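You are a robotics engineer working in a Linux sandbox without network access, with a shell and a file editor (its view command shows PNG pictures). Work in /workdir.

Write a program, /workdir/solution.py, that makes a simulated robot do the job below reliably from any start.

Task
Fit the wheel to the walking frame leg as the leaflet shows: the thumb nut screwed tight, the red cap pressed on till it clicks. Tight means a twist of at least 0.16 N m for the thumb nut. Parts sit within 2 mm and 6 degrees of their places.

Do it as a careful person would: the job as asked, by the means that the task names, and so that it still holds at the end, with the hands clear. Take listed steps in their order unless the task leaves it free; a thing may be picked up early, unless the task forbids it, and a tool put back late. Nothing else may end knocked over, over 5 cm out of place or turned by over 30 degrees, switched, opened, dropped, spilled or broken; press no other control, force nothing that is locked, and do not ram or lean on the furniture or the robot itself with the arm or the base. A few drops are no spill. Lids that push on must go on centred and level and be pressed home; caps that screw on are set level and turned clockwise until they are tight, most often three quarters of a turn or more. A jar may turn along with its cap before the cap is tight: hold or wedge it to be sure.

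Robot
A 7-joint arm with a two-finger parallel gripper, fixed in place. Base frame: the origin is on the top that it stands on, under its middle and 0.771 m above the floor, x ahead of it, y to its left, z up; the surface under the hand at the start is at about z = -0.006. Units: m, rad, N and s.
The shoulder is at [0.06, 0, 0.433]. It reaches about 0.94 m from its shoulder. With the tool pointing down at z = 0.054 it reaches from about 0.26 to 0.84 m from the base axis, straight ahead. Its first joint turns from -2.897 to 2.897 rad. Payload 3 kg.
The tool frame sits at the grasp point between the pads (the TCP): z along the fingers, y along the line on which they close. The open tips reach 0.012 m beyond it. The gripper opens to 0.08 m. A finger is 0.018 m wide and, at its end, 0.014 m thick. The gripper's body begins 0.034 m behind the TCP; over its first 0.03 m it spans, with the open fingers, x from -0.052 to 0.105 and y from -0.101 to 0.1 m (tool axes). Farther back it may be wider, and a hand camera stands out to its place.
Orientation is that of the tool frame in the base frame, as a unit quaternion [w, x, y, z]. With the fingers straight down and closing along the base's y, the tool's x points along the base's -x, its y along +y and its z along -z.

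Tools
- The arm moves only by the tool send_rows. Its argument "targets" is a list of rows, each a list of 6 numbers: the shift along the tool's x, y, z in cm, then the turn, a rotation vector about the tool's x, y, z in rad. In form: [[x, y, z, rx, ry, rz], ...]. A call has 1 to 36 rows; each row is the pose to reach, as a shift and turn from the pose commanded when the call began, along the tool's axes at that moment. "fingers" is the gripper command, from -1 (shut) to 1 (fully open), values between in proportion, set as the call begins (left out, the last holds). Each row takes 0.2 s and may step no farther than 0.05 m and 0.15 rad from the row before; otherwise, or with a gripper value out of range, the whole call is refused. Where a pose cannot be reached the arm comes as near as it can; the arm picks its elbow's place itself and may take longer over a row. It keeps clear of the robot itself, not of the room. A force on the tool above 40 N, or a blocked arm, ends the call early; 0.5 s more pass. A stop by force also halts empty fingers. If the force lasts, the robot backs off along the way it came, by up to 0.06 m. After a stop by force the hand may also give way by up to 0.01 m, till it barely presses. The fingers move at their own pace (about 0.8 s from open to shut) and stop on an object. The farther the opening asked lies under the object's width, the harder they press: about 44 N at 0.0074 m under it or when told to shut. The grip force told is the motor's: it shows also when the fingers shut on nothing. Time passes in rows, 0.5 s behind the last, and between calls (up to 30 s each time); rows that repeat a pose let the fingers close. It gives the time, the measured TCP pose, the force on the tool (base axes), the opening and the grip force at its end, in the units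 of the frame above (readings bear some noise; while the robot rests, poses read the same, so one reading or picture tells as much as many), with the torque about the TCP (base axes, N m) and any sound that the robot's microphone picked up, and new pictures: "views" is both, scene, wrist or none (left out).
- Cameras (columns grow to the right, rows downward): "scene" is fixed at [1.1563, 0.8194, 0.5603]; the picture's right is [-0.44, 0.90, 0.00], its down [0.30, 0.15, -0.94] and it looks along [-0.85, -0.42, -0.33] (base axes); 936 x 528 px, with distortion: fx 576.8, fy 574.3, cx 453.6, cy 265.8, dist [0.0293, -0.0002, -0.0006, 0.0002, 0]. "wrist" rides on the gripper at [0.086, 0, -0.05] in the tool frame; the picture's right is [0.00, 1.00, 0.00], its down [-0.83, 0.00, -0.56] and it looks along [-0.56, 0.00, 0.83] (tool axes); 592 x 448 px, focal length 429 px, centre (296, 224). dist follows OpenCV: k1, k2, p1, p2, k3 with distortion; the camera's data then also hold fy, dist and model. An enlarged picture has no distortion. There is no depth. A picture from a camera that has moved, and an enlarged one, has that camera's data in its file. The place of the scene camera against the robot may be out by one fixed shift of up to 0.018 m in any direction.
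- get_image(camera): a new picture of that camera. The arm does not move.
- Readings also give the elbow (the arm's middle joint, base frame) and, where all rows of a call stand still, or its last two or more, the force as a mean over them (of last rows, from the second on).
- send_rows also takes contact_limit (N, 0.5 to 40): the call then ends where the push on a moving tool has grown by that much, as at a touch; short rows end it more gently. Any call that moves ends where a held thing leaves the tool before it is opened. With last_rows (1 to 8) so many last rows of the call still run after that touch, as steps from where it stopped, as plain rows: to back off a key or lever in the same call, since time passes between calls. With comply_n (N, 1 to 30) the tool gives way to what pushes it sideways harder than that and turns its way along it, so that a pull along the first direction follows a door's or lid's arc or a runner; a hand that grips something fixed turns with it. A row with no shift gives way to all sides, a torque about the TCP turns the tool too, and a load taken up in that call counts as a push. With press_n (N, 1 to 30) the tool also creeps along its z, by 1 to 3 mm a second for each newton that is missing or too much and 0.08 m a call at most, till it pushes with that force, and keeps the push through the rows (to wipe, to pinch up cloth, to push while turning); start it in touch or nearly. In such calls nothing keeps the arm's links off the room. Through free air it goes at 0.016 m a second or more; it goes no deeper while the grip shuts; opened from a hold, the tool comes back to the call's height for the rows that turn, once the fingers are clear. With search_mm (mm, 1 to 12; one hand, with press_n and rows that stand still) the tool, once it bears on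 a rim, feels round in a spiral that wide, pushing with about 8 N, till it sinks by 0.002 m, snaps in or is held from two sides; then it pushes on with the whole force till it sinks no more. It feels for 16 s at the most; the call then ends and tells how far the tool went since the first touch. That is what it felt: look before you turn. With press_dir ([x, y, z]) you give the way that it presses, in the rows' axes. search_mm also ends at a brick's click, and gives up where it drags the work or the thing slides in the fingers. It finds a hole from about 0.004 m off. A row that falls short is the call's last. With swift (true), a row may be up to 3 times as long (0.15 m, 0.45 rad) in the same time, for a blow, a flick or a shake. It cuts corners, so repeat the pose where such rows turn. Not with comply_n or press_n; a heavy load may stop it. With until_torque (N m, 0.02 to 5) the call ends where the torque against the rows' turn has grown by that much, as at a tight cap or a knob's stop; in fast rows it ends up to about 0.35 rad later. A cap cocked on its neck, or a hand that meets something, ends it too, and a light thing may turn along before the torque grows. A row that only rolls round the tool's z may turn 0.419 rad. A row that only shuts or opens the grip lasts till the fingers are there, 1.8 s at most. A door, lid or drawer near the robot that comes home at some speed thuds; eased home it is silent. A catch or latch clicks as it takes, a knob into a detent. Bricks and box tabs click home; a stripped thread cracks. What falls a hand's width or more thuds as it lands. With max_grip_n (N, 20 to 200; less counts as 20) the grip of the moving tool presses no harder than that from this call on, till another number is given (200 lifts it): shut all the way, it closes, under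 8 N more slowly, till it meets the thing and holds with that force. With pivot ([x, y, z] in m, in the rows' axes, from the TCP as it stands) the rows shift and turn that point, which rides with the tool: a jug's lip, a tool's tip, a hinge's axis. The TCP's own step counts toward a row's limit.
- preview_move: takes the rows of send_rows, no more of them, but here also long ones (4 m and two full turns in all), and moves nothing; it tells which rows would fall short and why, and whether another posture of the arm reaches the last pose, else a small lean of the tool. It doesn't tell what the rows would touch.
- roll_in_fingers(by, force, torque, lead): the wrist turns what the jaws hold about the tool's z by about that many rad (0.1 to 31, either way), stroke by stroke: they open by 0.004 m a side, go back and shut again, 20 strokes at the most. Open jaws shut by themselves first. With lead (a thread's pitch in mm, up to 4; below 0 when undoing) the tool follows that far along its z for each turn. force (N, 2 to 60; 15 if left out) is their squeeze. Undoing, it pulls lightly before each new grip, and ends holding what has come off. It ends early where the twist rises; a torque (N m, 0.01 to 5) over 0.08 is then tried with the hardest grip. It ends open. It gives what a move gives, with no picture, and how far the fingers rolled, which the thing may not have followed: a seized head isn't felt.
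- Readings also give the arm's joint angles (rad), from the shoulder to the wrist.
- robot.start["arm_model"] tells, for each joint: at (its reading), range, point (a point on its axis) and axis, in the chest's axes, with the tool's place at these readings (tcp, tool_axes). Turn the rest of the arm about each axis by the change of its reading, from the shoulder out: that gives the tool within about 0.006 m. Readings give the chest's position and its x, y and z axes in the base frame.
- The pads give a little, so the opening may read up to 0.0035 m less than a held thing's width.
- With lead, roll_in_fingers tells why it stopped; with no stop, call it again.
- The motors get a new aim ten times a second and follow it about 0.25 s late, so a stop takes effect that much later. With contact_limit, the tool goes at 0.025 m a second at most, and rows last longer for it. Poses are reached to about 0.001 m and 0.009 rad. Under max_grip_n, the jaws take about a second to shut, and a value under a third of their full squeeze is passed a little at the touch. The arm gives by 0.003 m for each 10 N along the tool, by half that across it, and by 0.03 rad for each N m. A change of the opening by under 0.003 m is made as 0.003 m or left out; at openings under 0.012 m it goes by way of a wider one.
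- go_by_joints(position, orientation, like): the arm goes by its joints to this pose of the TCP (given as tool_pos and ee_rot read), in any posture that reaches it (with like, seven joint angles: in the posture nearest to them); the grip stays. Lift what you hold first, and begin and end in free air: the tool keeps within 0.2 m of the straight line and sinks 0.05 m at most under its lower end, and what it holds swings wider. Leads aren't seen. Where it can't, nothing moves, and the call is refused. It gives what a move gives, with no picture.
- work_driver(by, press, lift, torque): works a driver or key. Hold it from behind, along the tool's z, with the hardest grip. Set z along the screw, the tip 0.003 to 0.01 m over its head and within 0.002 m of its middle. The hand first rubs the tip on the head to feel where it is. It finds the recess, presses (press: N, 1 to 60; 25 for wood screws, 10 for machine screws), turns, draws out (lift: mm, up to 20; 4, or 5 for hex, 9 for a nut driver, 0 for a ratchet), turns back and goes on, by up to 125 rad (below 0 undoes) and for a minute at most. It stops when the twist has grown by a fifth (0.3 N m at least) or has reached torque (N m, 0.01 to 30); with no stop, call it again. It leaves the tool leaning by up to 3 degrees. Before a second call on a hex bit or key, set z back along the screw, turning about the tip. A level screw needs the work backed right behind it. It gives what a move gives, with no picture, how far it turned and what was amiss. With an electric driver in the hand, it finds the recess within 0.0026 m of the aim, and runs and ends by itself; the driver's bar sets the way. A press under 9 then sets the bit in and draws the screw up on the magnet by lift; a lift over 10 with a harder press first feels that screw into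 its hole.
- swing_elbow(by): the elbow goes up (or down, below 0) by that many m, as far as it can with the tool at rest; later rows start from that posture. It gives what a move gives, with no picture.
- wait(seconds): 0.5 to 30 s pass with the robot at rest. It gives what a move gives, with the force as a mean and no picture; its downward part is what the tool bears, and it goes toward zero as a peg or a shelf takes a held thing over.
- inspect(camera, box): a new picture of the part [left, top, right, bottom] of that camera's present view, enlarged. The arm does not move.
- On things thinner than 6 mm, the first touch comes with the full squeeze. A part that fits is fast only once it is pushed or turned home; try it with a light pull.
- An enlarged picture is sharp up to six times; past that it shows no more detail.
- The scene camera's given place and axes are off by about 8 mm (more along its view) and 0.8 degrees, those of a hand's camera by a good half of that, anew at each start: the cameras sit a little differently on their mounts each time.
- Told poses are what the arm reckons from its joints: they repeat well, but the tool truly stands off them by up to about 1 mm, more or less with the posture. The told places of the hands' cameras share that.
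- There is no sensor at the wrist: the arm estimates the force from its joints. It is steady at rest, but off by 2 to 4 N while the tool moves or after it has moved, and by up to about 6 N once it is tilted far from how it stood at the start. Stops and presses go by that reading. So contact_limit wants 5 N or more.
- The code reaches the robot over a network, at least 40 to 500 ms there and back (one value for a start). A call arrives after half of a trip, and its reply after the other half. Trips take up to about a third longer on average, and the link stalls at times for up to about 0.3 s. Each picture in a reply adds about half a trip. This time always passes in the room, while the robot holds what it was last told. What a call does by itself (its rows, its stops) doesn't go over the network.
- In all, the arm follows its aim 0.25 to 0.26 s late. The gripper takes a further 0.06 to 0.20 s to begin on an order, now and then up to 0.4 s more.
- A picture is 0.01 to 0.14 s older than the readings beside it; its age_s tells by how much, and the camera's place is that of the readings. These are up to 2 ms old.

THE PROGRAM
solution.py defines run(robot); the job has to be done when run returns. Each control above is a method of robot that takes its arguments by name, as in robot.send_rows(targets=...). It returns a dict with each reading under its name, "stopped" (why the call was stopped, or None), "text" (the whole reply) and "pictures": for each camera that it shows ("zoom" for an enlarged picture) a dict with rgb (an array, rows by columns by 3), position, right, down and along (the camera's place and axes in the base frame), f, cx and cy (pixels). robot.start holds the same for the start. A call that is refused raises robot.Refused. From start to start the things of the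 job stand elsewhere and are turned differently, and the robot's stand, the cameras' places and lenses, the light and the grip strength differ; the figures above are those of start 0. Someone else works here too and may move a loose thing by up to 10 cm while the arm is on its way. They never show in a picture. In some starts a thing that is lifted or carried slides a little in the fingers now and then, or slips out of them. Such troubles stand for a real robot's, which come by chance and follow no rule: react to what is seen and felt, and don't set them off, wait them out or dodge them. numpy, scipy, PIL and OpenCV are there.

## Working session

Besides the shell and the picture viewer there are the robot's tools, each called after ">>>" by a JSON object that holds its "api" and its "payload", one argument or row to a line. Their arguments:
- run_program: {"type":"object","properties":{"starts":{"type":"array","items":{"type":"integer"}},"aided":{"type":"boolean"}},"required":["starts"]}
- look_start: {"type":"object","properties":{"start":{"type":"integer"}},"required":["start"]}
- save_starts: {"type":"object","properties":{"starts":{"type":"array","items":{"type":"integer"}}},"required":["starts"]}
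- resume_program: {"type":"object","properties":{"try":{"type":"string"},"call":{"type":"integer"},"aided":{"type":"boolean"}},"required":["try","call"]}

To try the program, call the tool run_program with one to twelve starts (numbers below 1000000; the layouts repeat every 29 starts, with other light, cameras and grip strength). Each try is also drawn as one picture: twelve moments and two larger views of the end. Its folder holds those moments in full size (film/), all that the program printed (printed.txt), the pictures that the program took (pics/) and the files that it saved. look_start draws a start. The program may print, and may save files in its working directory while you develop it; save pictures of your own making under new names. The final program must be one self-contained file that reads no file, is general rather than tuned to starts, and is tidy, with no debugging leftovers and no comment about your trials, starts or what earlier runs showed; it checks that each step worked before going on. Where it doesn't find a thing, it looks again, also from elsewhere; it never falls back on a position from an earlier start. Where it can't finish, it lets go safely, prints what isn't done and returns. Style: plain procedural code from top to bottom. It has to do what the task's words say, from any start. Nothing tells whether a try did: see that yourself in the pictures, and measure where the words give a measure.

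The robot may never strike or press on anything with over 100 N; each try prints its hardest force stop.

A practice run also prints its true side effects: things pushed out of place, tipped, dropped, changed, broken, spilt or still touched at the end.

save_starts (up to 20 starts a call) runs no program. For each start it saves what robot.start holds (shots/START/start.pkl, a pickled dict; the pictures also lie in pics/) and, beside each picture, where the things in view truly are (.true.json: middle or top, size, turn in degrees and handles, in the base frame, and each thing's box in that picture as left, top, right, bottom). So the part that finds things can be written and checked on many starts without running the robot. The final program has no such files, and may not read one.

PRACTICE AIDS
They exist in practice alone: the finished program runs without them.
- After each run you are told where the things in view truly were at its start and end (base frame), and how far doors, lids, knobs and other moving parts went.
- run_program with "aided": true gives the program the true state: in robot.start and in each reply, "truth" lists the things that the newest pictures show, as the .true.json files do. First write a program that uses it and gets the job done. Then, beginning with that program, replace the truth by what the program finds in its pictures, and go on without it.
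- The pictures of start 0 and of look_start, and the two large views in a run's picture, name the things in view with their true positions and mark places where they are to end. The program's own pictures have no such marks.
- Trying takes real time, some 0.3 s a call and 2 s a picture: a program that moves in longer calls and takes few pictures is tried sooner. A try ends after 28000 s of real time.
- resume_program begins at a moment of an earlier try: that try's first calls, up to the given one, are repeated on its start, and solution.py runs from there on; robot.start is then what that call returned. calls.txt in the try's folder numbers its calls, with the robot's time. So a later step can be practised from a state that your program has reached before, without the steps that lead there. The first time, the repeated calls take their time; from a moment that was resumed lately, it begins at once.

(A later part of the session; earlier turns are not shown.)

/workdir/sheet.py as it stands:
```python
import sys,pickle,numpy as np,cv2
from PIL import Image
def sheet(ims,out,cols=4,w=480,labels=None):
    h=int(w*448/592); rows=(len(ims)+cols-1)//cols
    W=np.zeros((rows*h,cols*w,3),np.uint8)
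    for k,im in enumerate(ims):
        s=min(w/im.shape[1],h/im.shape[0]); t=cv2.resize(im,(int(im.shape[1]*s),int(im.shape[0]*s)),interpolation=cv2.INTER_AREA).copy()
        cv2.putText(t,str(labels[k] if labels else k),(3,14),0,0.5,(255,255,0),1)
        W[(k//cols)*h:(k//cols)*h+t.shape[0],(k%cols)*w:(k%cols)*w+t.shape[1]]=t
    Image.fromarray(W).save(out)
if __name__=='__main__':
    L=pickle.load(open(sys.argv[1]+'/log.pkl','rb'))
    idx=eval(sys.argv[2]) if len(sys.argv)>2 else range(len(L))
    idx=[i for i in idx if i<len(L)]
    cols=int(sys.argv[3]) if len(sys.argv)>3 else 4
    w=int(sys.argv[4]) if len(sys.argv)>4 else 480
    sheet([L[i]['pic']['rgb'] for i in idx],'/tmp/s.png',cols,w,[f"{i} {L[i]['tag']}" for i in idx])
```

>>> {"api": "resume_program", "payload": {
  "try": "runs/008_start1",
  "call": 136,
  "aided": true
}}

```text
start 1: the program ran to its end; ended at 380 s after 37 calls; force stops 0; side effects: none; picture: runs/009_start1/film.png
truly, at the start (base frame, m): walking frame leg middle [0.394, 0.029, 0.05], turned -4.0 degrees; axle spacer middle [0.496, -0.094, 0.001], turned -55.0 degrees; ball bearing middle [0.341, -0.082, -0.001], turned 161.0 degrees; frame wheel middle [0.782, -0.003, 0.013], turned 8.0 degrees; ball bearing middle [0.287, -0.06, -0.001], turned -4.0 degrees; thick washer middle [0.615, -0.09, 0.005], turned -4.0 degrees; thumb nut middle [0.614, -0.001, 0.003], turned 162.0 degrees; axle cap middle [0.674, -0.122, 0.003], turned 122.0 degrees; crusher lever middle [0.567, 0.204, 0.136], turned to 80.0 degrees (shut 0.0, open 80.0); right hearing aid middle [0.48, 0.281, 0.001], turned -4.0 degrees; hearing aid dish middle [0.457, 0.283, -0.001], turned -4.0 degrees; rechargeable battery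 middle [0.573, 0.364, 0.017], turned 86.0 degrees; tablet crusher middle [0.641, 0.199, 0.025], turned 86.0 degrees; hearing aid dryer start button middle [0.542, 0.434, 0.05], slid to -0.0 (shut 0.0, open 0.003); rechargeable battery middle [0.603, 0.362, 0.017], turned 86.0 degrees; hearing aid dryer lid middle [0.513, 0.496, 0.053], turned to -0.0 degrees (shut 0.0, open 105.0)
truly, at the end (base frame, m): walking frame leg middle [0.395, 0.029, 0.05], turned -5.0 degrees; frame wheel middle [0.527, 0.019, 0.055], turned 7.0 degrees; ball bearing middle [0.288, -0.06, -0.001], turned -4.0 degrees; thick washer middle [0.527, 0.018, 0.069], turned -2.0 degrees; thumb nut middle [0.527, 0.018, 0.087], turned 165.0 degrees; axle cap middle [0.527, 0.018, 0.103], turned 53.0 degrees; wheel jig middle [0.524, -0.015, 0.005], turned -4.0 degrees; crusher lever middle [0.567, 0.204, 0.136], turned to 80.0 degrees (shut 0.0, open 80.0); tablet crusher middle [0.641, 0.199, 0.025], turned 86.0 degrees; right hearing aid middle [0.48, 0.281, 0.001], turned -4.0 degrees; hearing aid dish middle [0.457, 0.283, -0.001], turned -4.0 degrees; tablet middle [0.809, 0.105, -0.002], turned 86.0 degrees; comb middle [0.292, 0.226, -0.006], turned -6.0 degrees; tablet middle [0.812, 0.145, -0.002], turned 86.0 degrees; sunday lid middle [0.781, 0.246, 0.015], turned to -0.0 degrees (shut 0.0, open 115.0); tablet middle [0.854, 0.102, -0.002], turned 86.0 degrees
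truly, parts that move: crusher lever turns from 0 (shut) to 80 (open) degrees: 80 at the start, 80 to 80 on the way, 80 at the end; hearing aid dryer start button slides from 0 (shut) to 3 (open) mm: -0 at the start, -0 to -0 on the way, -0 at the end; hearing aid dryer lid turns from 0 (shut) to 105 (open) degrees: -0 at the start, -0 to -0 on the way, -0 at the end; sunday lid turns from 0 (shut) to 115 (open) degrees: -0 at the start, -0 to -0 on the way, -0 at the end; top tablet drawer slides from 0 (shut) to 380 (open) mm: 28.5 at the start, 28.5 to 28.5 on the way, 28.5 at the end; top hearing drawer slides from 0 (shut) to 380 (open) mm: 47 at the start, 47 to 47 on the way, 47 at the end
```

```bash
cd /workdir && sed 's/ q \[[^]]*\]//' runs/009_start1/out.txt | cut -c1-600; python3 sheet.py runs/009_start1 "range(0,4)" 4 480
```

```text
st t=335.3 [0.5254, 0.0197, 0.1016] F [-0.8, 0.2, 0.4] M [0.0, 0.01, 0.03] w 0.0483 0.1 STOP mean force: [-0.7, 0.15, 0.3] / fingers rolled: 7.121 / strokes: 5 / stopped: the twist at the wrist rose to the torque asked for
shut t=336.8 [0.5255, 0.0196, 0.0975] F [0.2, 0.5, 0.0] M [-0.1, 0.13, -0.02] w 0.0483 0.0  mean force: [0.26, 0.63, -0.05]
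shut t=339.0 [0.5256, 0.0195, 0.0975] F [0.6, 0.5, 0.1] M [-0.11, 0.15, -0.02] w 0.0312 29.2  mean force: [0.43, 0.49, 0.02]
twist t=340.5 [0.5257, 0.0196, 0.0975] F [0.3, 0.0, 0.5] M [-0.05, 0.15, 0.64] w 0.0312 29.2  mean force: [0.04, -0.08, 0.59]
     truth thumb nut [0.525, 0.018, 0.087] tilt 0 yaw 164.0 [0.079, 0.095]
open t=342.5 [0.5257, 0.0196, 0.0975] F [1.0, -0.3, 0.4] M [0.02, 0.25, -0.05] w 0.0524 0.0  mean force: [0.78, -0.18, 0.4]
go t=345.6 [0.673, -0.1232, 0.1689] F [-0.4, 0.0, -0.2] M [-0.11, 0.14, 0.0] w 0.0403 0.0  
down t=347.8 [0.6747, -0.1217, 0.0112] F [-1.6, 1.5, 0.3] M [-0.21, 0.04, 0.03] w 0.0403 0.0  
shut t=350.0 [0.6744, -0.1216, 0.0112] F [-1.6, 1.4, 0.4] M [-0.21, 0.03, 0.03] w 0.0186 29.3  mean force: [-1.6, 1.44, 0.31]
lift t=352.3 [0.6736, -0.1223, 0.1696] F [0.9, 0.2, -0.4] M [-0.04, 0.23, 0.01] w 0.0186 29.2  
     truth axle cap [0.674, -0.123, 0.161] tilt 0 yaw 122.0 [0.154, 0.169]
carry t=354.9 [0.526, 0.019, 0.1703] F [-0.2, -0.5, 1.0] M [-0.01, 0.01, 0.0] w 0.0186 29.1  
over t=356.9 [0.5256, 0.0184, 0.1223] F [0.1, 0.8, 0.5] M [-0.05, 0.07, 0.05] w 0.0186 28.8  
     truth thumb nut [0.525, 0.018, 0.087] tilt 0 yaw 164.0 [0.08, 0.095]
     truth axle cap [0.526, 0.018, 0.114] tilt 0 yaw 53.0 [0.107, 0.121]
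insert t=359.2 [0.5255, 0.0185, 0.113] F [0.6, -0.5, 0.2] M [0.02, 0.18, -0.07] w 0.0186 28.9 STOP stopped in row 7: the force on the tool changed by as much as was asked; the commanded pose now lies on the row's line, as far along as the tool got
     truth axle cap [0.526, 0.018, 0.105] tilt 0 yaw 53.0 [0.097, 0.112]
push t=361.4 [0.5257, 0.0186, 0.1128] F [-0.4, -0.5, 5.3] M [-0.02, 0.27, -0.08] w 0.0186 29.2  mean force: [-0.56, -0.46, 5.27]
     truth axle cap [0.526, 0.018, 0.105] tilt 0 yaw 53.0 [0.097, 0.112]
push t=363.4 [0.5257, 0.0188, 0.1127] F [-0.5, -1.0, 10.0] M [-0.03, 0.27, -0.08] w 0.0186 29.4  mean force: [-0.5, -1.06, 9.91]
     truth axle cap [0.526, 0.019, 0.104] tilt 0 yaw 53.0 [0.097, 0.112]
push t=365.5 [0.526, 0.0188, 0.1118] F [-1.4, -0.9, 13.0] M [-0.02, 0.25, -0.01] w 0.0186 29.5  mean force: [-1.48, -0.84, 13.07] / heard: snap
     truth axle cap [0.526, 0.019, 0.103] tilt 0 yaw 53.0 [0.096, 0.111]
push t=367.6 [0.5262, 0.0188, 0.1118] F [-2.9, -0.9, 18.1] M [-0.03, 0.29, 0.0] w 0.0186 28.4  mean force: [-3.04, -0.82, 18.18]
     truth axle cap [0.526, 0.019, 0.103] tilt 0 yaw 53.0 [0.096, 0.111]
push t=369.6 [0.5265, 0.0187, 0.1116] F [-3.7, 1.1, 22.2] M [-0.05, 0.27, -0.01] w 0.0186 28.7  mean force: [-3.79, 1.07, 22.35]
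     truth axle cap [0.526, 0.018, 0.103] tilt 0 yaw 53.0 [0.096, 0.111]
push t=371.7 [0.527, 0.0186, 0.1107] F [-6.0, 0.5, 24.7] M [0.03, 0.14, 0.03] w 0.0182 29.4  mean force: [-6.29, 0.56, 24.7]
     truth axle cap [0.527, 0.018, 0.103] tilt 0 yaw 53.0 [0.096, 0.111]
push t=373.8 [0.5272, 0.0186, 0.1107] F [-5.7, -0.4, 29.0] M [0.02, 0.14, 0.05] w 0.0182 29.0  mean force: [-5.75, -0.28, 28.99]
     truth axle cap [0.527, 0.018, 0.103] tilt 0 yaw 53.0 [0.096, 0.111]
push t=375.8 [0.5274, 0.0186, 0.1104] F [-7.8, 0.1, 33.8] M [-0.03, 0.15, 0.03] w 0.0182 28.7  mean force: [-7.9, 0.09, 33.92]
     truth axle cap [0.527, 0.018, 0.103] tilt 0 yaw 53.0 [0.096, 0.111]
{'stopped': None, 'text': "clock: 375.8\ntool_pos: [0.5274, 0.0186, 0.1104]\nee_rot: [0.003, 0.034, 0.999, -0.001]\ncontact_force: [-7.8, 0.1, 33.8]\nmean force: [-7.9, 0.09, 33.92]\nmoment: [-0.03, 0.15, 0.03]\ngrip_width: 0.0182\ngripper_force: 28.7\njoint angles: [0.037, 0.48, 0.002, 2.454, -0.014, 0.202, 0.119]\nelbow: [0.2789, 0.0081, 0.675]\njoints allow a turn about the tool's z of: [2.793, -4.538]\nchest position: [-0.0003, 0.0, 0.4331]\nchest axes: [[1.0, 0.0, 0.0006], [0.0, 1.0, 0.0], [-0.0006, 0.0, 1.0]]", 'clock': 375.8, 'tool_pos': [0.5274, 0.0186, 0.1104], 'ee_rot': [0.003, 0.034
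open t=378.8 [0.5271, 0.0185, 0.1104] F [0.2, -0.4, 0.4] M [-0.03, 0.1, 0.0] w 0.0395 0.2  mean force: [0.19, -0.43, 0.53]
     truth thumb nut [0.527, 0.018, 0.087] tilt 0 yaw 165.0 [0.08, 0.095]
     truth axle cap [0.527, 0.018, 0.103] tilt 0 yaw 53.0 [0.096, 0.111]
```

View /tmp/s.png

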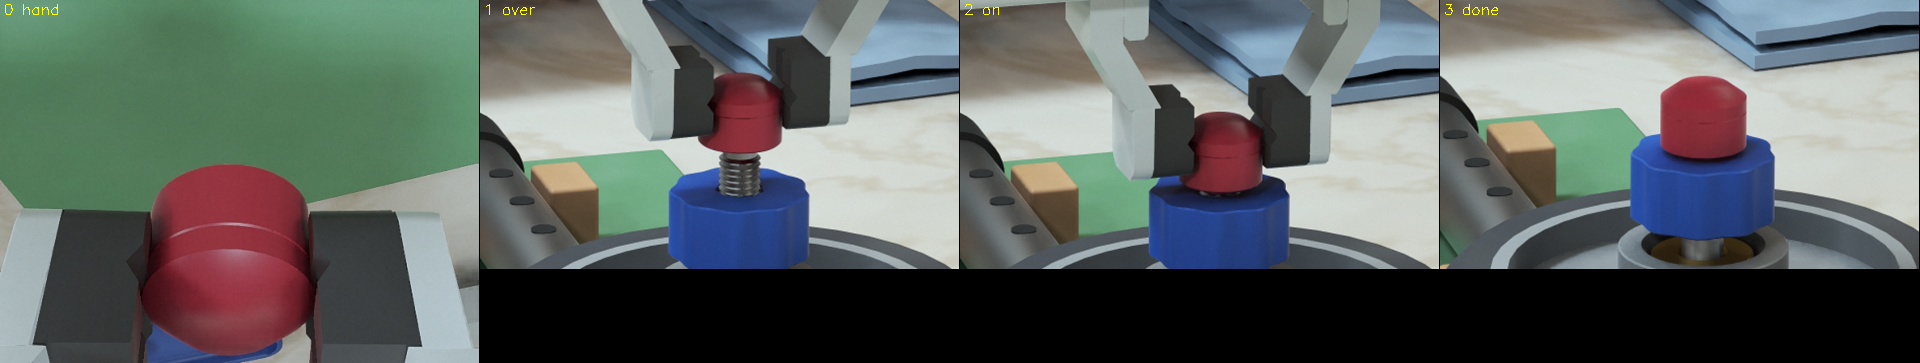

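```bash
cd /workdir
df -h /workdir | tail -1; du -sh runs; python3 - <<'EOF'
import json,glob,numpy as np
rows={}
for s in range(20):
    T=json.load(open(f'/workdir/shots/{s}/pics/000_scene.true.json'))['things']
    L=[t for t in T if t['name']=='walking frame leg'][0]['size'][0]
    for t in T:
        if t['name'] in('axle spacer','ball bearing','frame wheel','thick washer','thumb nut','axle cap','wheel jig','walking frame leg'):
            rows.setdefault(t['name'],[]).append(np.array(t['size'])/L*300)
for k,v in rows.items(): print(k,np.round(np.mean(v,0),2),np.round(np.std(v,0),2))
EOF
cat > kin.py <<'EOF'
import pickle,numpy as np
from scipy.spatial.transform import Rotation
st=pickle.load(open('/workdir/shots/0/start.pkl','rb'))
M={k:np.array(v,float) for k,v in st['arm_model'].items()}
CHEST=np.array(st['chest position'])
def forward(q):
    R,t=np.eye(3),CHEST.copy(); axes=[];pts=[]
    turns=Rotation.from_rotvec(M['axis']*(q-M['at'])[:,None]).as_matrix()
    for a,p,T in zip(M['axis'],M['point'],turns):
        axes.append(R@a);pts.append(R@p+t)
        t=t+R@(p-T@p);R=R@T
    tcp=R@M['tcp']+t
    axes=np.array(axes)
    return tcp,R@M['tool_axes'].T,np.vstack([np.cross(axes,tcp-np.array(pts)).T,axes.T])
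def down(psi,tilt=0):
    R=np.array([[np.cos(psi),np.sin(psi),0],[np.sin(psi),-np.cos(psi),0],[0,0,-1]])
    return R@Rotation.from_rotvec([0,tilt,0]).as_matrix()
def ik(p,R):
    az=np.arctan2(p[1],p[0]-0.06); psi=np.arctan2(R[0,1],-R[1,1])
    q=np.array([az,0.5,0,2.2,0,0.44,(az+np.pi-psi+3.927)%(2*np.pi)-3.927])
    W=np.array([1,1,.3,1,.5,1,1])
    for i in range(40):
        t,Q,J=forward(q); e=np.r_[p-t,Rotation.from_matrix(R@Q.T).as_rotvec()]
        if np.abs(e).max()<3e-4: return q
        A=J*W; dq=W*(A.T@np.linalg.solve(A@A.T+1e-4*np.eye(6),e)); q=q+dq*min(1,0.4/np.abs(dq).max())
    return None
if __name__=='__main__':
    np.set_printoptions(precision=2,suppress=True)
    print(forward(np.array([0.037,0.48,0.002,2.454,-0.014,0.202,0.119]))[0].round(4))
    for r in (.19,.23,.3,.38,.47,.6,.75,.78,.83,.87):
        for z,t in ((.01,0),(.08,0),(.16,0),(.03,.3 if r<.5 else -.3),(.16,.3 if r<.5 else -.3),(.06,.82)):
            q=ik(np.array([r+.06,0,z]),down(np.pi,t)); print((r,z,t),None if q is None else q[[1,3,5]],end=' ')
        print()
EOF
python3 kin.py
```

```text
/dev/vda        252G  1.7G   80G   3% /
176M	runs
walking frame leg [300.    38.24 107.99] [0.   0.24 0.35]
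axle spacer [19.25 19.25 11.46] [0.32 0.32 0.26]
ball bearing [24.78 24.78  7.72] [0.32 0.32 0.32]
frame wheel [119.41 119.41  34.35] [0.27 0.27 0.27]
thick washer [22.88 22.88  3.99] [0.33 0.33 0.1 ]
thumb nut [32.51 32.51 15.4 ] [0.29 0.29 0.24]
axle cap [19.25 19.25 14.46] [0.32 0.32 0.22]
wheel jig [630.61 210.04  26.69] [0.48 0.25 0.32]
[0.53 0.02 0.11]
(0.19, 0.01, 0) [ 0.93  2.96 -0.75] (0.19, 0.08, 0) [ 0.57  3.14 -0.57] (0.19, 0.16, 0) [-0.11  3.32 -0.07] (0.19, 0.03, 0.3) [ 0.64  2.94 -0.14] (0.19, 0.16, 0.3) [-0.12  3.15  0.41] (0.19, 0.06, 0.82) [0.56 2.68 0.72] 
(0.23, 0.01, 0) [ 0.85  2.9  -0.6 ] (0.23, 0.08, 0) [ 0.5   3.06 -0.42] (0.23, 0.16, 0) [-0.05  3.21 -0.02] (0.23, 0.03, 0.3) [ 0.61  2.85 -0.02] (0.23, 0.16, 0.3) [-0.04  3.04  0.44] (0.23, 0.06, 0.82) [0.59 2.57 0.81] 
(0.3, 0.01, 0) [ 0.76  2.76 -0.38] (0.3, 0.08, 0) [ 0.46  2.9  -0.22] (0.3, 0.16, 0) [0.06 3.01 0.08] (0.3, 0.03, 0.3) [0.61 2.67 0.16] (0.3, 0.16, 0.3) [0.09 2.82 0.52] (0.3, 0.06, 0.82) [0.65 2.35 0.96] 
(0.38, 0.01, 0) [ 0.74  2.56 -0.17] (0.38, 0.08, 0) [ 0.49  2.68 -0.03] (0.38, 0.16, 0) [0.18 2.77 0.19] (0.38, 0.03, 0.3) [0.65 2.44 0.34] (0.38, 0.16, 0.3) [0.24 2.57 0.63] (0.38, 0.06, 0.82) [0.75 2.08 1.13] 
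(0.47, 0.01, 0) [0.79 2.31 0.04] (0.47, 0.08, 0) [0.57 2.41 0.16] (0.47, 0.16, 0) [0.33 2.48 0.32] (0.47, 0.03, 0.3) [0.75 2.15 0.54] (0.47, 0.16, 0.3) [0.41 2.27 0.76] (0.47, 0.06, 0.82) [0.92 1.71 1.33] 
(0.6, 0.01, 0) [0.95 1.85 0.34] (0.6, 0.08, 0) [0.77 1.95 0.42] (0.6, 0.16, 0) [0.58 2.02 0.55] (0.6, 0.03, -0.3) [ 0.91  2.04 -0.11] (0.6, 0.16, -0.3) [0.55 2.21 0.08] (0.6, 0.06, 0.82) [1.39 0.77 1.81] 
(0.75, 0.01, 0) [1.35 0.98 0.81] (0.75, 0.08, 0) [1.16 1.15 0.83] (0.75, 0.16, 0) [0.98 1.25 0.91] (0.75, 0.03, -0.3) [1.18 1.37 0.29] (0.75, 0.16, -0.3) [0.87 1.57 0.4 ] (0.75, 0.06, 0.82) None 
(0.78, 0.01, 0) None (0.78, 0.08, 0) [1.32 0.84 0.98] (0.78, 0.16, 0) [1.12 0.99 1.03] (0.78, 0.03, -0.3) [1.28 1.17 0.39] (0.78, 0.16, -0.3) [0.96 1.4  0.48] (0.78, 0.06, 0.82) None 
(0.83, 0.01, 0) None (0.83, 0.08, 0) None (0.83, 0.16, 0) None (0.83, 0.03, -0.3) None (0.83, 0.16, -0.3) [1.16 1.02 0.66] (0.83, 0.06, 0.82) None 
(0.87, 0.01, 0) None (0.87, 0.08, 0) None (0.87, 0.16, 0) None (0.87, 0.03, -0.3) None (0.87, 0.16, -0.3) None (0.87, 0.06, 0.82) None 
```

```bash
cd /workdir
cat > t_mat.py <<'EOF'
import pickle,json,numpy as np,cv2
from sheet import sheet
def project(pic,P):
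    d=np.asarray(P)-pic['position']; z=np.maximum(d@pic['along'],1e-6)
    x,y=d@pic['right']/z,d@pic['down']/z
    if 'dist' in pic:
        k=1+pic['dist'][0]*(x*x+y*y); x,y=x*k,y*k
    return np.stack([pic['cx']+pic['f']*x,pic['cy']+pic.get('fy',pic['f'])*y],-1)
ims=[]
for s in list(range(20))+list(range(29,49)):
    st=pickle.load(open(f'shots/{s}/start.pkl','rb')); pic=st['pictures']['scene']
    T=json.load(open(f'shots/{s}/pics/000_scene.true.json'))['things']
    leg=[t for t in T if t['name']=='walking frame leg'][0]
    a=np.radians(leg['yaw']); u=np.array([np.cos(a),np.sin(a)]); v=np.array([-u[1],u[0]]); k=leg['size'][0]/.3
    c=np.array(leg['centre'][:2])+k*(0.131*u-0.0335*v)
    g=np.arange(-1,1,0.004); X,Y=np.meshgrid(g,g)
    uv=project(pic,np.stack([X,Y,0*X],-1)).astype(np.float32)
    top=cv2.remap(cv2.GaussianBlur(pic['rgb'],(0,0),1),uv,None,cv2.INTER_LINEAR).astype(float)+1
    r,gg,b=top.transpose(2,0,1)
    green=np.log(gg/np.maximum(r,b))
    m=(green>0.12)&(gg>30)&(np.hypot(X,Y)<0.98)
    m=cv2.morphologyEx(m.astype(np.uint8),cv2.MORPH_OPEN,np.ones((3,3)))
    m=cv2.morphologyEx(m,cv2.MORPH_CLOSE,np.ones((7,7)))
    n,lab,stt,_=cv2.connectedComponentsWithStats(m)
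    o=np.argsort(-stt[1:,4])+1
    pts=np.c_[X[lab==o[0]],Y[lab==o[0]]].astype(np.float32)
    (cx,cy),(w,h),ang=cv2.minAreaRect(pts)
    if w<h: w,h,ang=h,w,ang+90
    e=np.array([cx,cy])-c
    print(s,stt[o[:2],4],f'err {e@u*1000:.0f} {e@v*1000:.0f} ang {(ang-leg["yaw"]+90)%180-90:.1f} size {w:.2f} {h:.2f} green {np.median(green[lab==o[0]]):.2f}',end=' | ' if s%2==0 else '\n')
    vis=top.copy(); vis[lab==o[0]]*=[1,0.6,1]; ims.append(vis.clip(0,255).astype(np.uint8)[::-1])
sheet(ims[:8],'/tmp/s.png',4,480)
EOF
python3 t_mat.py
```

```text
0 [6106  486] err 7 9 ang -0.2 size 0.63 0.21 green 0.18 | 1 [5776  378] err 13 -1 ang -0.4 size 0.63 0.21 green 0.21
2 [2441  309] err -136 -48 ang 10.9 size 0.38 0.18 green 0.17 | 3 [2490  373] err -71 -14 ang -2.1 size 0.41 0.12 green 0.16
4 [541  58] err -1211 493 ang -25.0 size 0.16 0.06 green 0.22 | 5 [5367  515] err -0 -23 ang 0.5 size 0.63 0.21 green 0.25
6 [963 801] err -74 -6 ang 3.7 size 0.35 0.14 green 0.14 | 7 [907 696] err -36 788 ang -11.1 size 0.15 0.14 green 0.24
8 [5769 1005] err 15 1 ang 0.3 size 0.62 0.20 green 0.18 | 9 [5927  139] err -51 33 ang -0.7 size 0.67 0.21 green 0.25
10 [4775  622] err 16 -34 ang 1.1 size 0.60 0.20 green 0.21 | 11 [5761  259] err -50 3 ang 0.0 size 0.65 0.21 green 0.18
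12 [6927  222] err -15 -14 ang -0.1 size 0.66 0.22 green 0.28 | 13 [6032  453] err -5 10 ang 0.3 size 0.62 0.21 green 0.27
14 [6005  793] err 26 -20 ang 0.4 size 0.61 0.20 green 0.29 | 15 [5907   15] err -8 8 ang 0.3 size 0.65 0.21 green 0.15
16 [5366  884] err 22 -28 ang 1.0 size 0.59 0.20 green 0.20 | 17 [5501 1056] err 42 -1 ang 0.6 size 0.60 0.21 green 0.24
18 [5825  135] err 23 -4 ang -0.4 size 0.65 0.21 green 0.26 | 19 [5013   19] err 84 0 ang 1.5 size 0.52 0.21 green 0.28
29 [1723  396] err 1 27 ang -0.1 size 0.31 0.18 green 0.15
30 [5107   79] err -69 3 ang -0.9 size 0.66 0.21 green 0.15 | 31 [5308  446] err 13 -16 ang 0.4 size 0.63 0.20 green 0.15
32 [5855  349] err -27 14 ang -0.9 size 0.64 0.20 green 0.19 | 33 [6646  374] err 12 -7 ang 1.0 size 0.65 0.21 green 0.19
34 [6179  507] err 0 -1 ang -1.0 size 0.65 0.21 green 0.23 | 35 [6236  103] err -30 4 ang -0.8 size 0.64 0.21 green 0.31
36 [5815  114] err -6 -39 ang 0.4 size 0.65 0.21 green 0.27 | 37 [5314  453] err -19 8 ang -0.2 size 0.62 0.20 green 0.26
38 [5708  158] err 4 22 ang -0.3 size 0.65 0.21 green 0.16 | 39 [2863  308] err 23 15 ang -1.2 size 0.60 0.18 green 0.14
40 [5616  460] err 21 -12 ang 0.4 size 0.61 0.20 green 0.25 | 41 [6622  605] err -16 5 ang -0.5 size 0.65 0.21 green 0.17
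42 [5597  733] err 7 4 ang -0.2 size 0.60 0.20 green 0.18 | 43 [1805  560] err -12 -51 ang 1.8 size 0.37 0.19 green 0.15
44 [6889  372] err 5 -1 ang 0.3 size 0.65 0.21 green 0.25 | 45 [6229  331] err -9 -10 ang 0.5 size 0.62 0.20 green 0.24
46 [6194  222] err -38 30 ang 0.6 size 0.66 0.22 green 0.24 | 47 [5466  651] err 24 18 ang -0.1 size 0.62 0.21 green 0.18
48 [5684   70] err -15 10 ang -0.8 size 0.64 0.21 green 0.14 | 
```

```bash
cd /workdir && python3 - <<'EOF'
s=open('t_mat.py').read()
s=s.replace("r,gg,b=top.transpose(2,0,1)","rgb=pic['rgb'].reshape(-1,3)+1.0; lg=np.log(rgb[(rgb.min(1)>100)&(rgb.max(1)<245)]); wb=np.exp(np.median(lg-lg.mean(1,keepdims=True),0))\n    r,gg,b=(top/wb).transpose(2,0,1)")
s=s.replace("green>0.12","green>0.08")
open('t_mat.py','w').write(s)
EOF
python3 t_mat.py
```

```text
0 [5966  429] err 8 9 ang -0.1 size 0.63 0.21 green 0.13 | 1 [5789  407] err 13 -1 ang -0.4 size 0.63 0.21 green 0.17
2 [2870  424] err -135 -48 ang 13.6 size 0.39 0.19 green 0.14 | 3 [2632  736] err -76 -8 ang -2.5 size 0.43 0.14 green 0.13
4 [3784  642] err 22 -6 ang 1.5 size 0.63 0.20 green 0.10 | 5 [6088  500] err -1 -23 ang 0.4 size 0.63 0.21 green 0.18
6 [4858  976] err 33 -24 ang 2.1 size 0.57 0.20 green 0.10 | 7 [2552 1432] err -79 16 ang -0.2 size 0.56 0.17 green 0.10
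8 [5797 1145] err 13 1 ang 0.4 size 0.63 0.20 green 0.12 | 9 [6633   89] err -52 33 ang -0.9 size 0.67 0.22 green 0.18
10 [5600  635] err 14 -34 ang 0.8 size 0.60 0.20 green 0.18 | 11 [2178  250] err -143 10 ang 5.0 size 0.43 0.20 green 0.10
12 [6711  358] err -16 -13 ang -0.3 size 0.67 0.22 green 0.13 | 13 [5946   82] err -7 10 ang 0.5 size 0.62 0.21 green 0.15
14 [5813  492] err 28 -20 ang 0.4 size 0.60 0.20 green 0.18 | 15 [1233  381] err -163 58 ang 11.3 size 0.39 0.17 green 0.11
16 [5547  965] err 21 -27 ang 1.0 size 0.59 0.20 green 0.18 | 17 [5377 1072] err 43 -1 ang 0.6 size 0.59 0.20 green 0.11
18 [6457  100] err 21 -4 ang -0.4 size 0.65 0.22 green 0.18 | 19 [5029   18] err 85 0 ang 1.8 size 0.51 0.22 green 0.17
29 [5545  351] err -11 11 ang 0.7 size 0.63 0.22 green 0.11
30 [6579  117] err -73 2 ang -0.6 size 0.68 0.22 green 0.17 | 31 [6095  565] err 12 -15 ang 0.3 size 0.63 0.21 green 0.14
32 [1306  591] err -161 34 ang -1.5 size 0.38 0.16 green 0.11 | 33 [6981  550] err 10 -7 ang 0.9 size 0.65 0.22 green 0.15
34 [6498  259] err 0 -1 ang -0.9 size 0.65 0.21 green 0.15 | 35 [6814  182] err -34 4 ang -1.1 size 0.65 0.22 green 0.20
36 [6335  175] err -8 -39 ang 0.2 size 0.66 0.21 green 0.21 | 37 [6191  377] err -19 8 ang -0.1 size 0.62 0.21 green 0.19
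38 [5715  249] err 3 24 ang -0.5 size 0.65 0.22 green 0.09 | 39 [5348  569] err 21 2 ang 0.6 size 0.60 0.20 green 0.12
40 [6189  641] err 20 -11 ang 0.2 size 0.61 0.20 green 0.18 | 41 [3292  833] err -108 7 ang -0.4 size 0.47 0.21 green 0.10
42 [5165  925] err 6 4 ang -0.2 size 0.60 0.20 green 0.09 | 43 [4168  875] err 74 -49 ang 1.1 size 0.56 0.19 green 0.10
44 [6941   49] err 3 -1 ang 0.0 size 0.65 0.21 green 0.16 | 45 [6200  382] err -9 -9 ang 0.5 size 0.62 0.20 green 0.18
46 [6112  232] err -36 30 ang 0.5 size 0.66 0.22 green 0.13 | 47 [6195  840] err 20 17 ang -0.4 size 0.64 0.21 green 0.20
48 [6438  487] err -19 9 ang -0.9 size 0.65 0.22 green 0.11 | 
```

```bash
cd /workdir && python3 - <<'EOF'
s=open('t_mat.py').read()
s=s.replace("green=np.log(gg/np.maximum(r,b))","green=np.log(gg/r); gb=np.log(gg/b)")
s=s.replace("green>0.08","green>0.17)&(gb>0")
s=s.replace("green {np.median(green[lab==o[0]]):.2f}","g {np.median(green[lab==o[0]]):.2f} {np.median(gb[lab==o[0]]):.2f}").replace("stt[o[:2],4],","")
open('t_mat.py','w').write(s)
EOF
python3 t_mat.py
```

```text
0 err 10 10 ang 0.0 size 0.62 0.21 g 0.26 0.13 | 1 err 12 -1 ang -0.4 size 0.63 0.21 g 0.36 0.17
2 err -1 -14 ang 0.8 size 0.64 0.21 g 0.23 0.09 | 3 err 24 26 ang -0.6 size 0.61 0.21 g 0.28 0.10
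4 err 20 -8 ang 1.5 size 0.64 0.21 g 0.34 0.08 | 5 err -1 -23 ang 0.5 size 0.63 0.21 g 0.33 0.19
6 err 34 -26 ang 2.3 size 0.57 0.20 g 0.26 0.10 | 7 err -34 -6 ang -0.2 size 0.66 0.21 g 0.36 0.08
8 err 16 1 ang 0.3 size 0.62 0.20 g 0.27 0.12 | 9 err -51 33 ang -0.7 size 0.67 0.21 g 0.31 0.19
10 err 16 -34 ang 1.2 size 0.60 0.20 g 0.31 0.19 | 11 err -49 3 ang 0.0 size 0.64 0.21 g 0.30 0.08
12 err -15 -14 ang -0.0 size 0.66 0.22 g 0.38 0.13 | 13 err -4 9 ang 0.4 size 0.61 0.20 g 0.29 0.15
14 err 27 -20 ang 0.4 size 0.60 0.20 g 0.35 0.19 | 15 err -11 8 ang 0.0 size 0.65 0.21 g 0.27 0.05
16 err 22 -28 ang 1.0 size 0.59 0.20 g 0.33 0.18 | 17 err 42 -1 ang 0.6 size 0.60 0.20 g 0.26 0.11
18 err 23 -4 ang -0.4 size 0.65 0.21 g 0.32 0.18 | 19 err 86 0 ang 1.6 size 0.51 0.21 g 0.33 0.18
29 err -8 12 ang 0.3 size 0.63 0.21 g 0.26 0.11
30 err -71 2 ang -0.8 size 0.67 0.21 g 0.25 0.17 | 31 err 13 -15 ang 0.3 size 0.63 0.20 g 0.27 0.14
32 err -28 14 ang -0.9 size 0.64 0.20 g 0.27 0.07 | 33 err 11 -6 ang 0.9 size 0.65 0.22 g 0.35 0.15
34 err 0 -1 ang -1.0 size 0.65 0.21 g 0.30 0.16 | 35 err -32 4 ang -0.9 size 0.64 0.21 g 0.43 0.20
36 err -7 -39 ang 0.5 size 0.66 0.21 g 0.37 0.22 | 37 err -19 8 ang -0.2 size 0.62 0.21 g 0.34 0.20
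38 err 4 22 ang -0.3 size 0.65 0.22 g 0.31 0.09 | 39 err 21 2 ang 0.5 size 0.60 0.20 g 0.30 0.13
40 err 20 -11 ang 0.3 size 0.61 0.20 g 0.36 0.18 | 41 err -16 4 ang -0.5 size 0.65 0.21 g 0.30 0.09
42 err 7 4 ang -0.2 size 0.60 0.20 g 0.23 0.09 | 43 err 71 -50 ang 1.5 size 0.56 0.19 g 0.24 0.09
44 err 5 -1 ang 0.0 size 0.65 0.21 g 0.28 0.17 | 45 err -9 -9 ang 0.5 size 0.62 0.20 g 0.34 0.18
46 err -36 30 ang 0.5 size 0.66 0.22 g 0.25 0.13 | 47 err 23 17 ang -0.2 size 0.63 0.21 g 0.27 0.22
48 err -17 10 ang -0.9 size 0.65 0.21 g 0.26 0.11 | 
```

```bash
cd /workdir
python3 - <<'EOF'
import pickle,numpy as np,cv2
from sheet import sheet
exec(open('t_mat.py').read().split('ims=[]')[0])
ims=[]
for s in (0,1,5,2,13,6):
    pic=pickle.load(open(f'shots/{s}/start.pkl','rb'))['pictures']['scene']
    im=cv2.resize(pic['rgb'],None,fx=3,fy=3,interpolation=cv2.INTER_CUBIC)
    for z in (0.07,0.10):
        P=np.array([[.14,.14,z],[.14,-.14,z],[-.14,-.14,z],[-.14,.14,z]])
        cv2.polylines(im,[(project(pic,P)*3).astype(np.int32)],True,(255,0,0),1)
    t=np.linspace(0,6.28,40); cv2.polylines(im,[(project(pic,np.c_[.11*np.cos(t),.11*np.sin(t),0*t])*3).astype(np.int32)],True,(0,255,0),1)
    for z in (0.2,0.3): cv2.polylines(im,[(project(pic,np.c_[.06+.07*np.cos(t),.07*np.sin(t),0*t+z])*3).astype(np.int32)],True,(0,0,255),1)
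    c=(project(pic,np.array([0,0,0.12]))*3).astype(int)
    ims.append(im[c[1]-250:c[1]+250,c[0]-330:c[0]+330])
sheet(ims,'/tmp/s.png',3,560)
EOF
```

```text
(no output)
```

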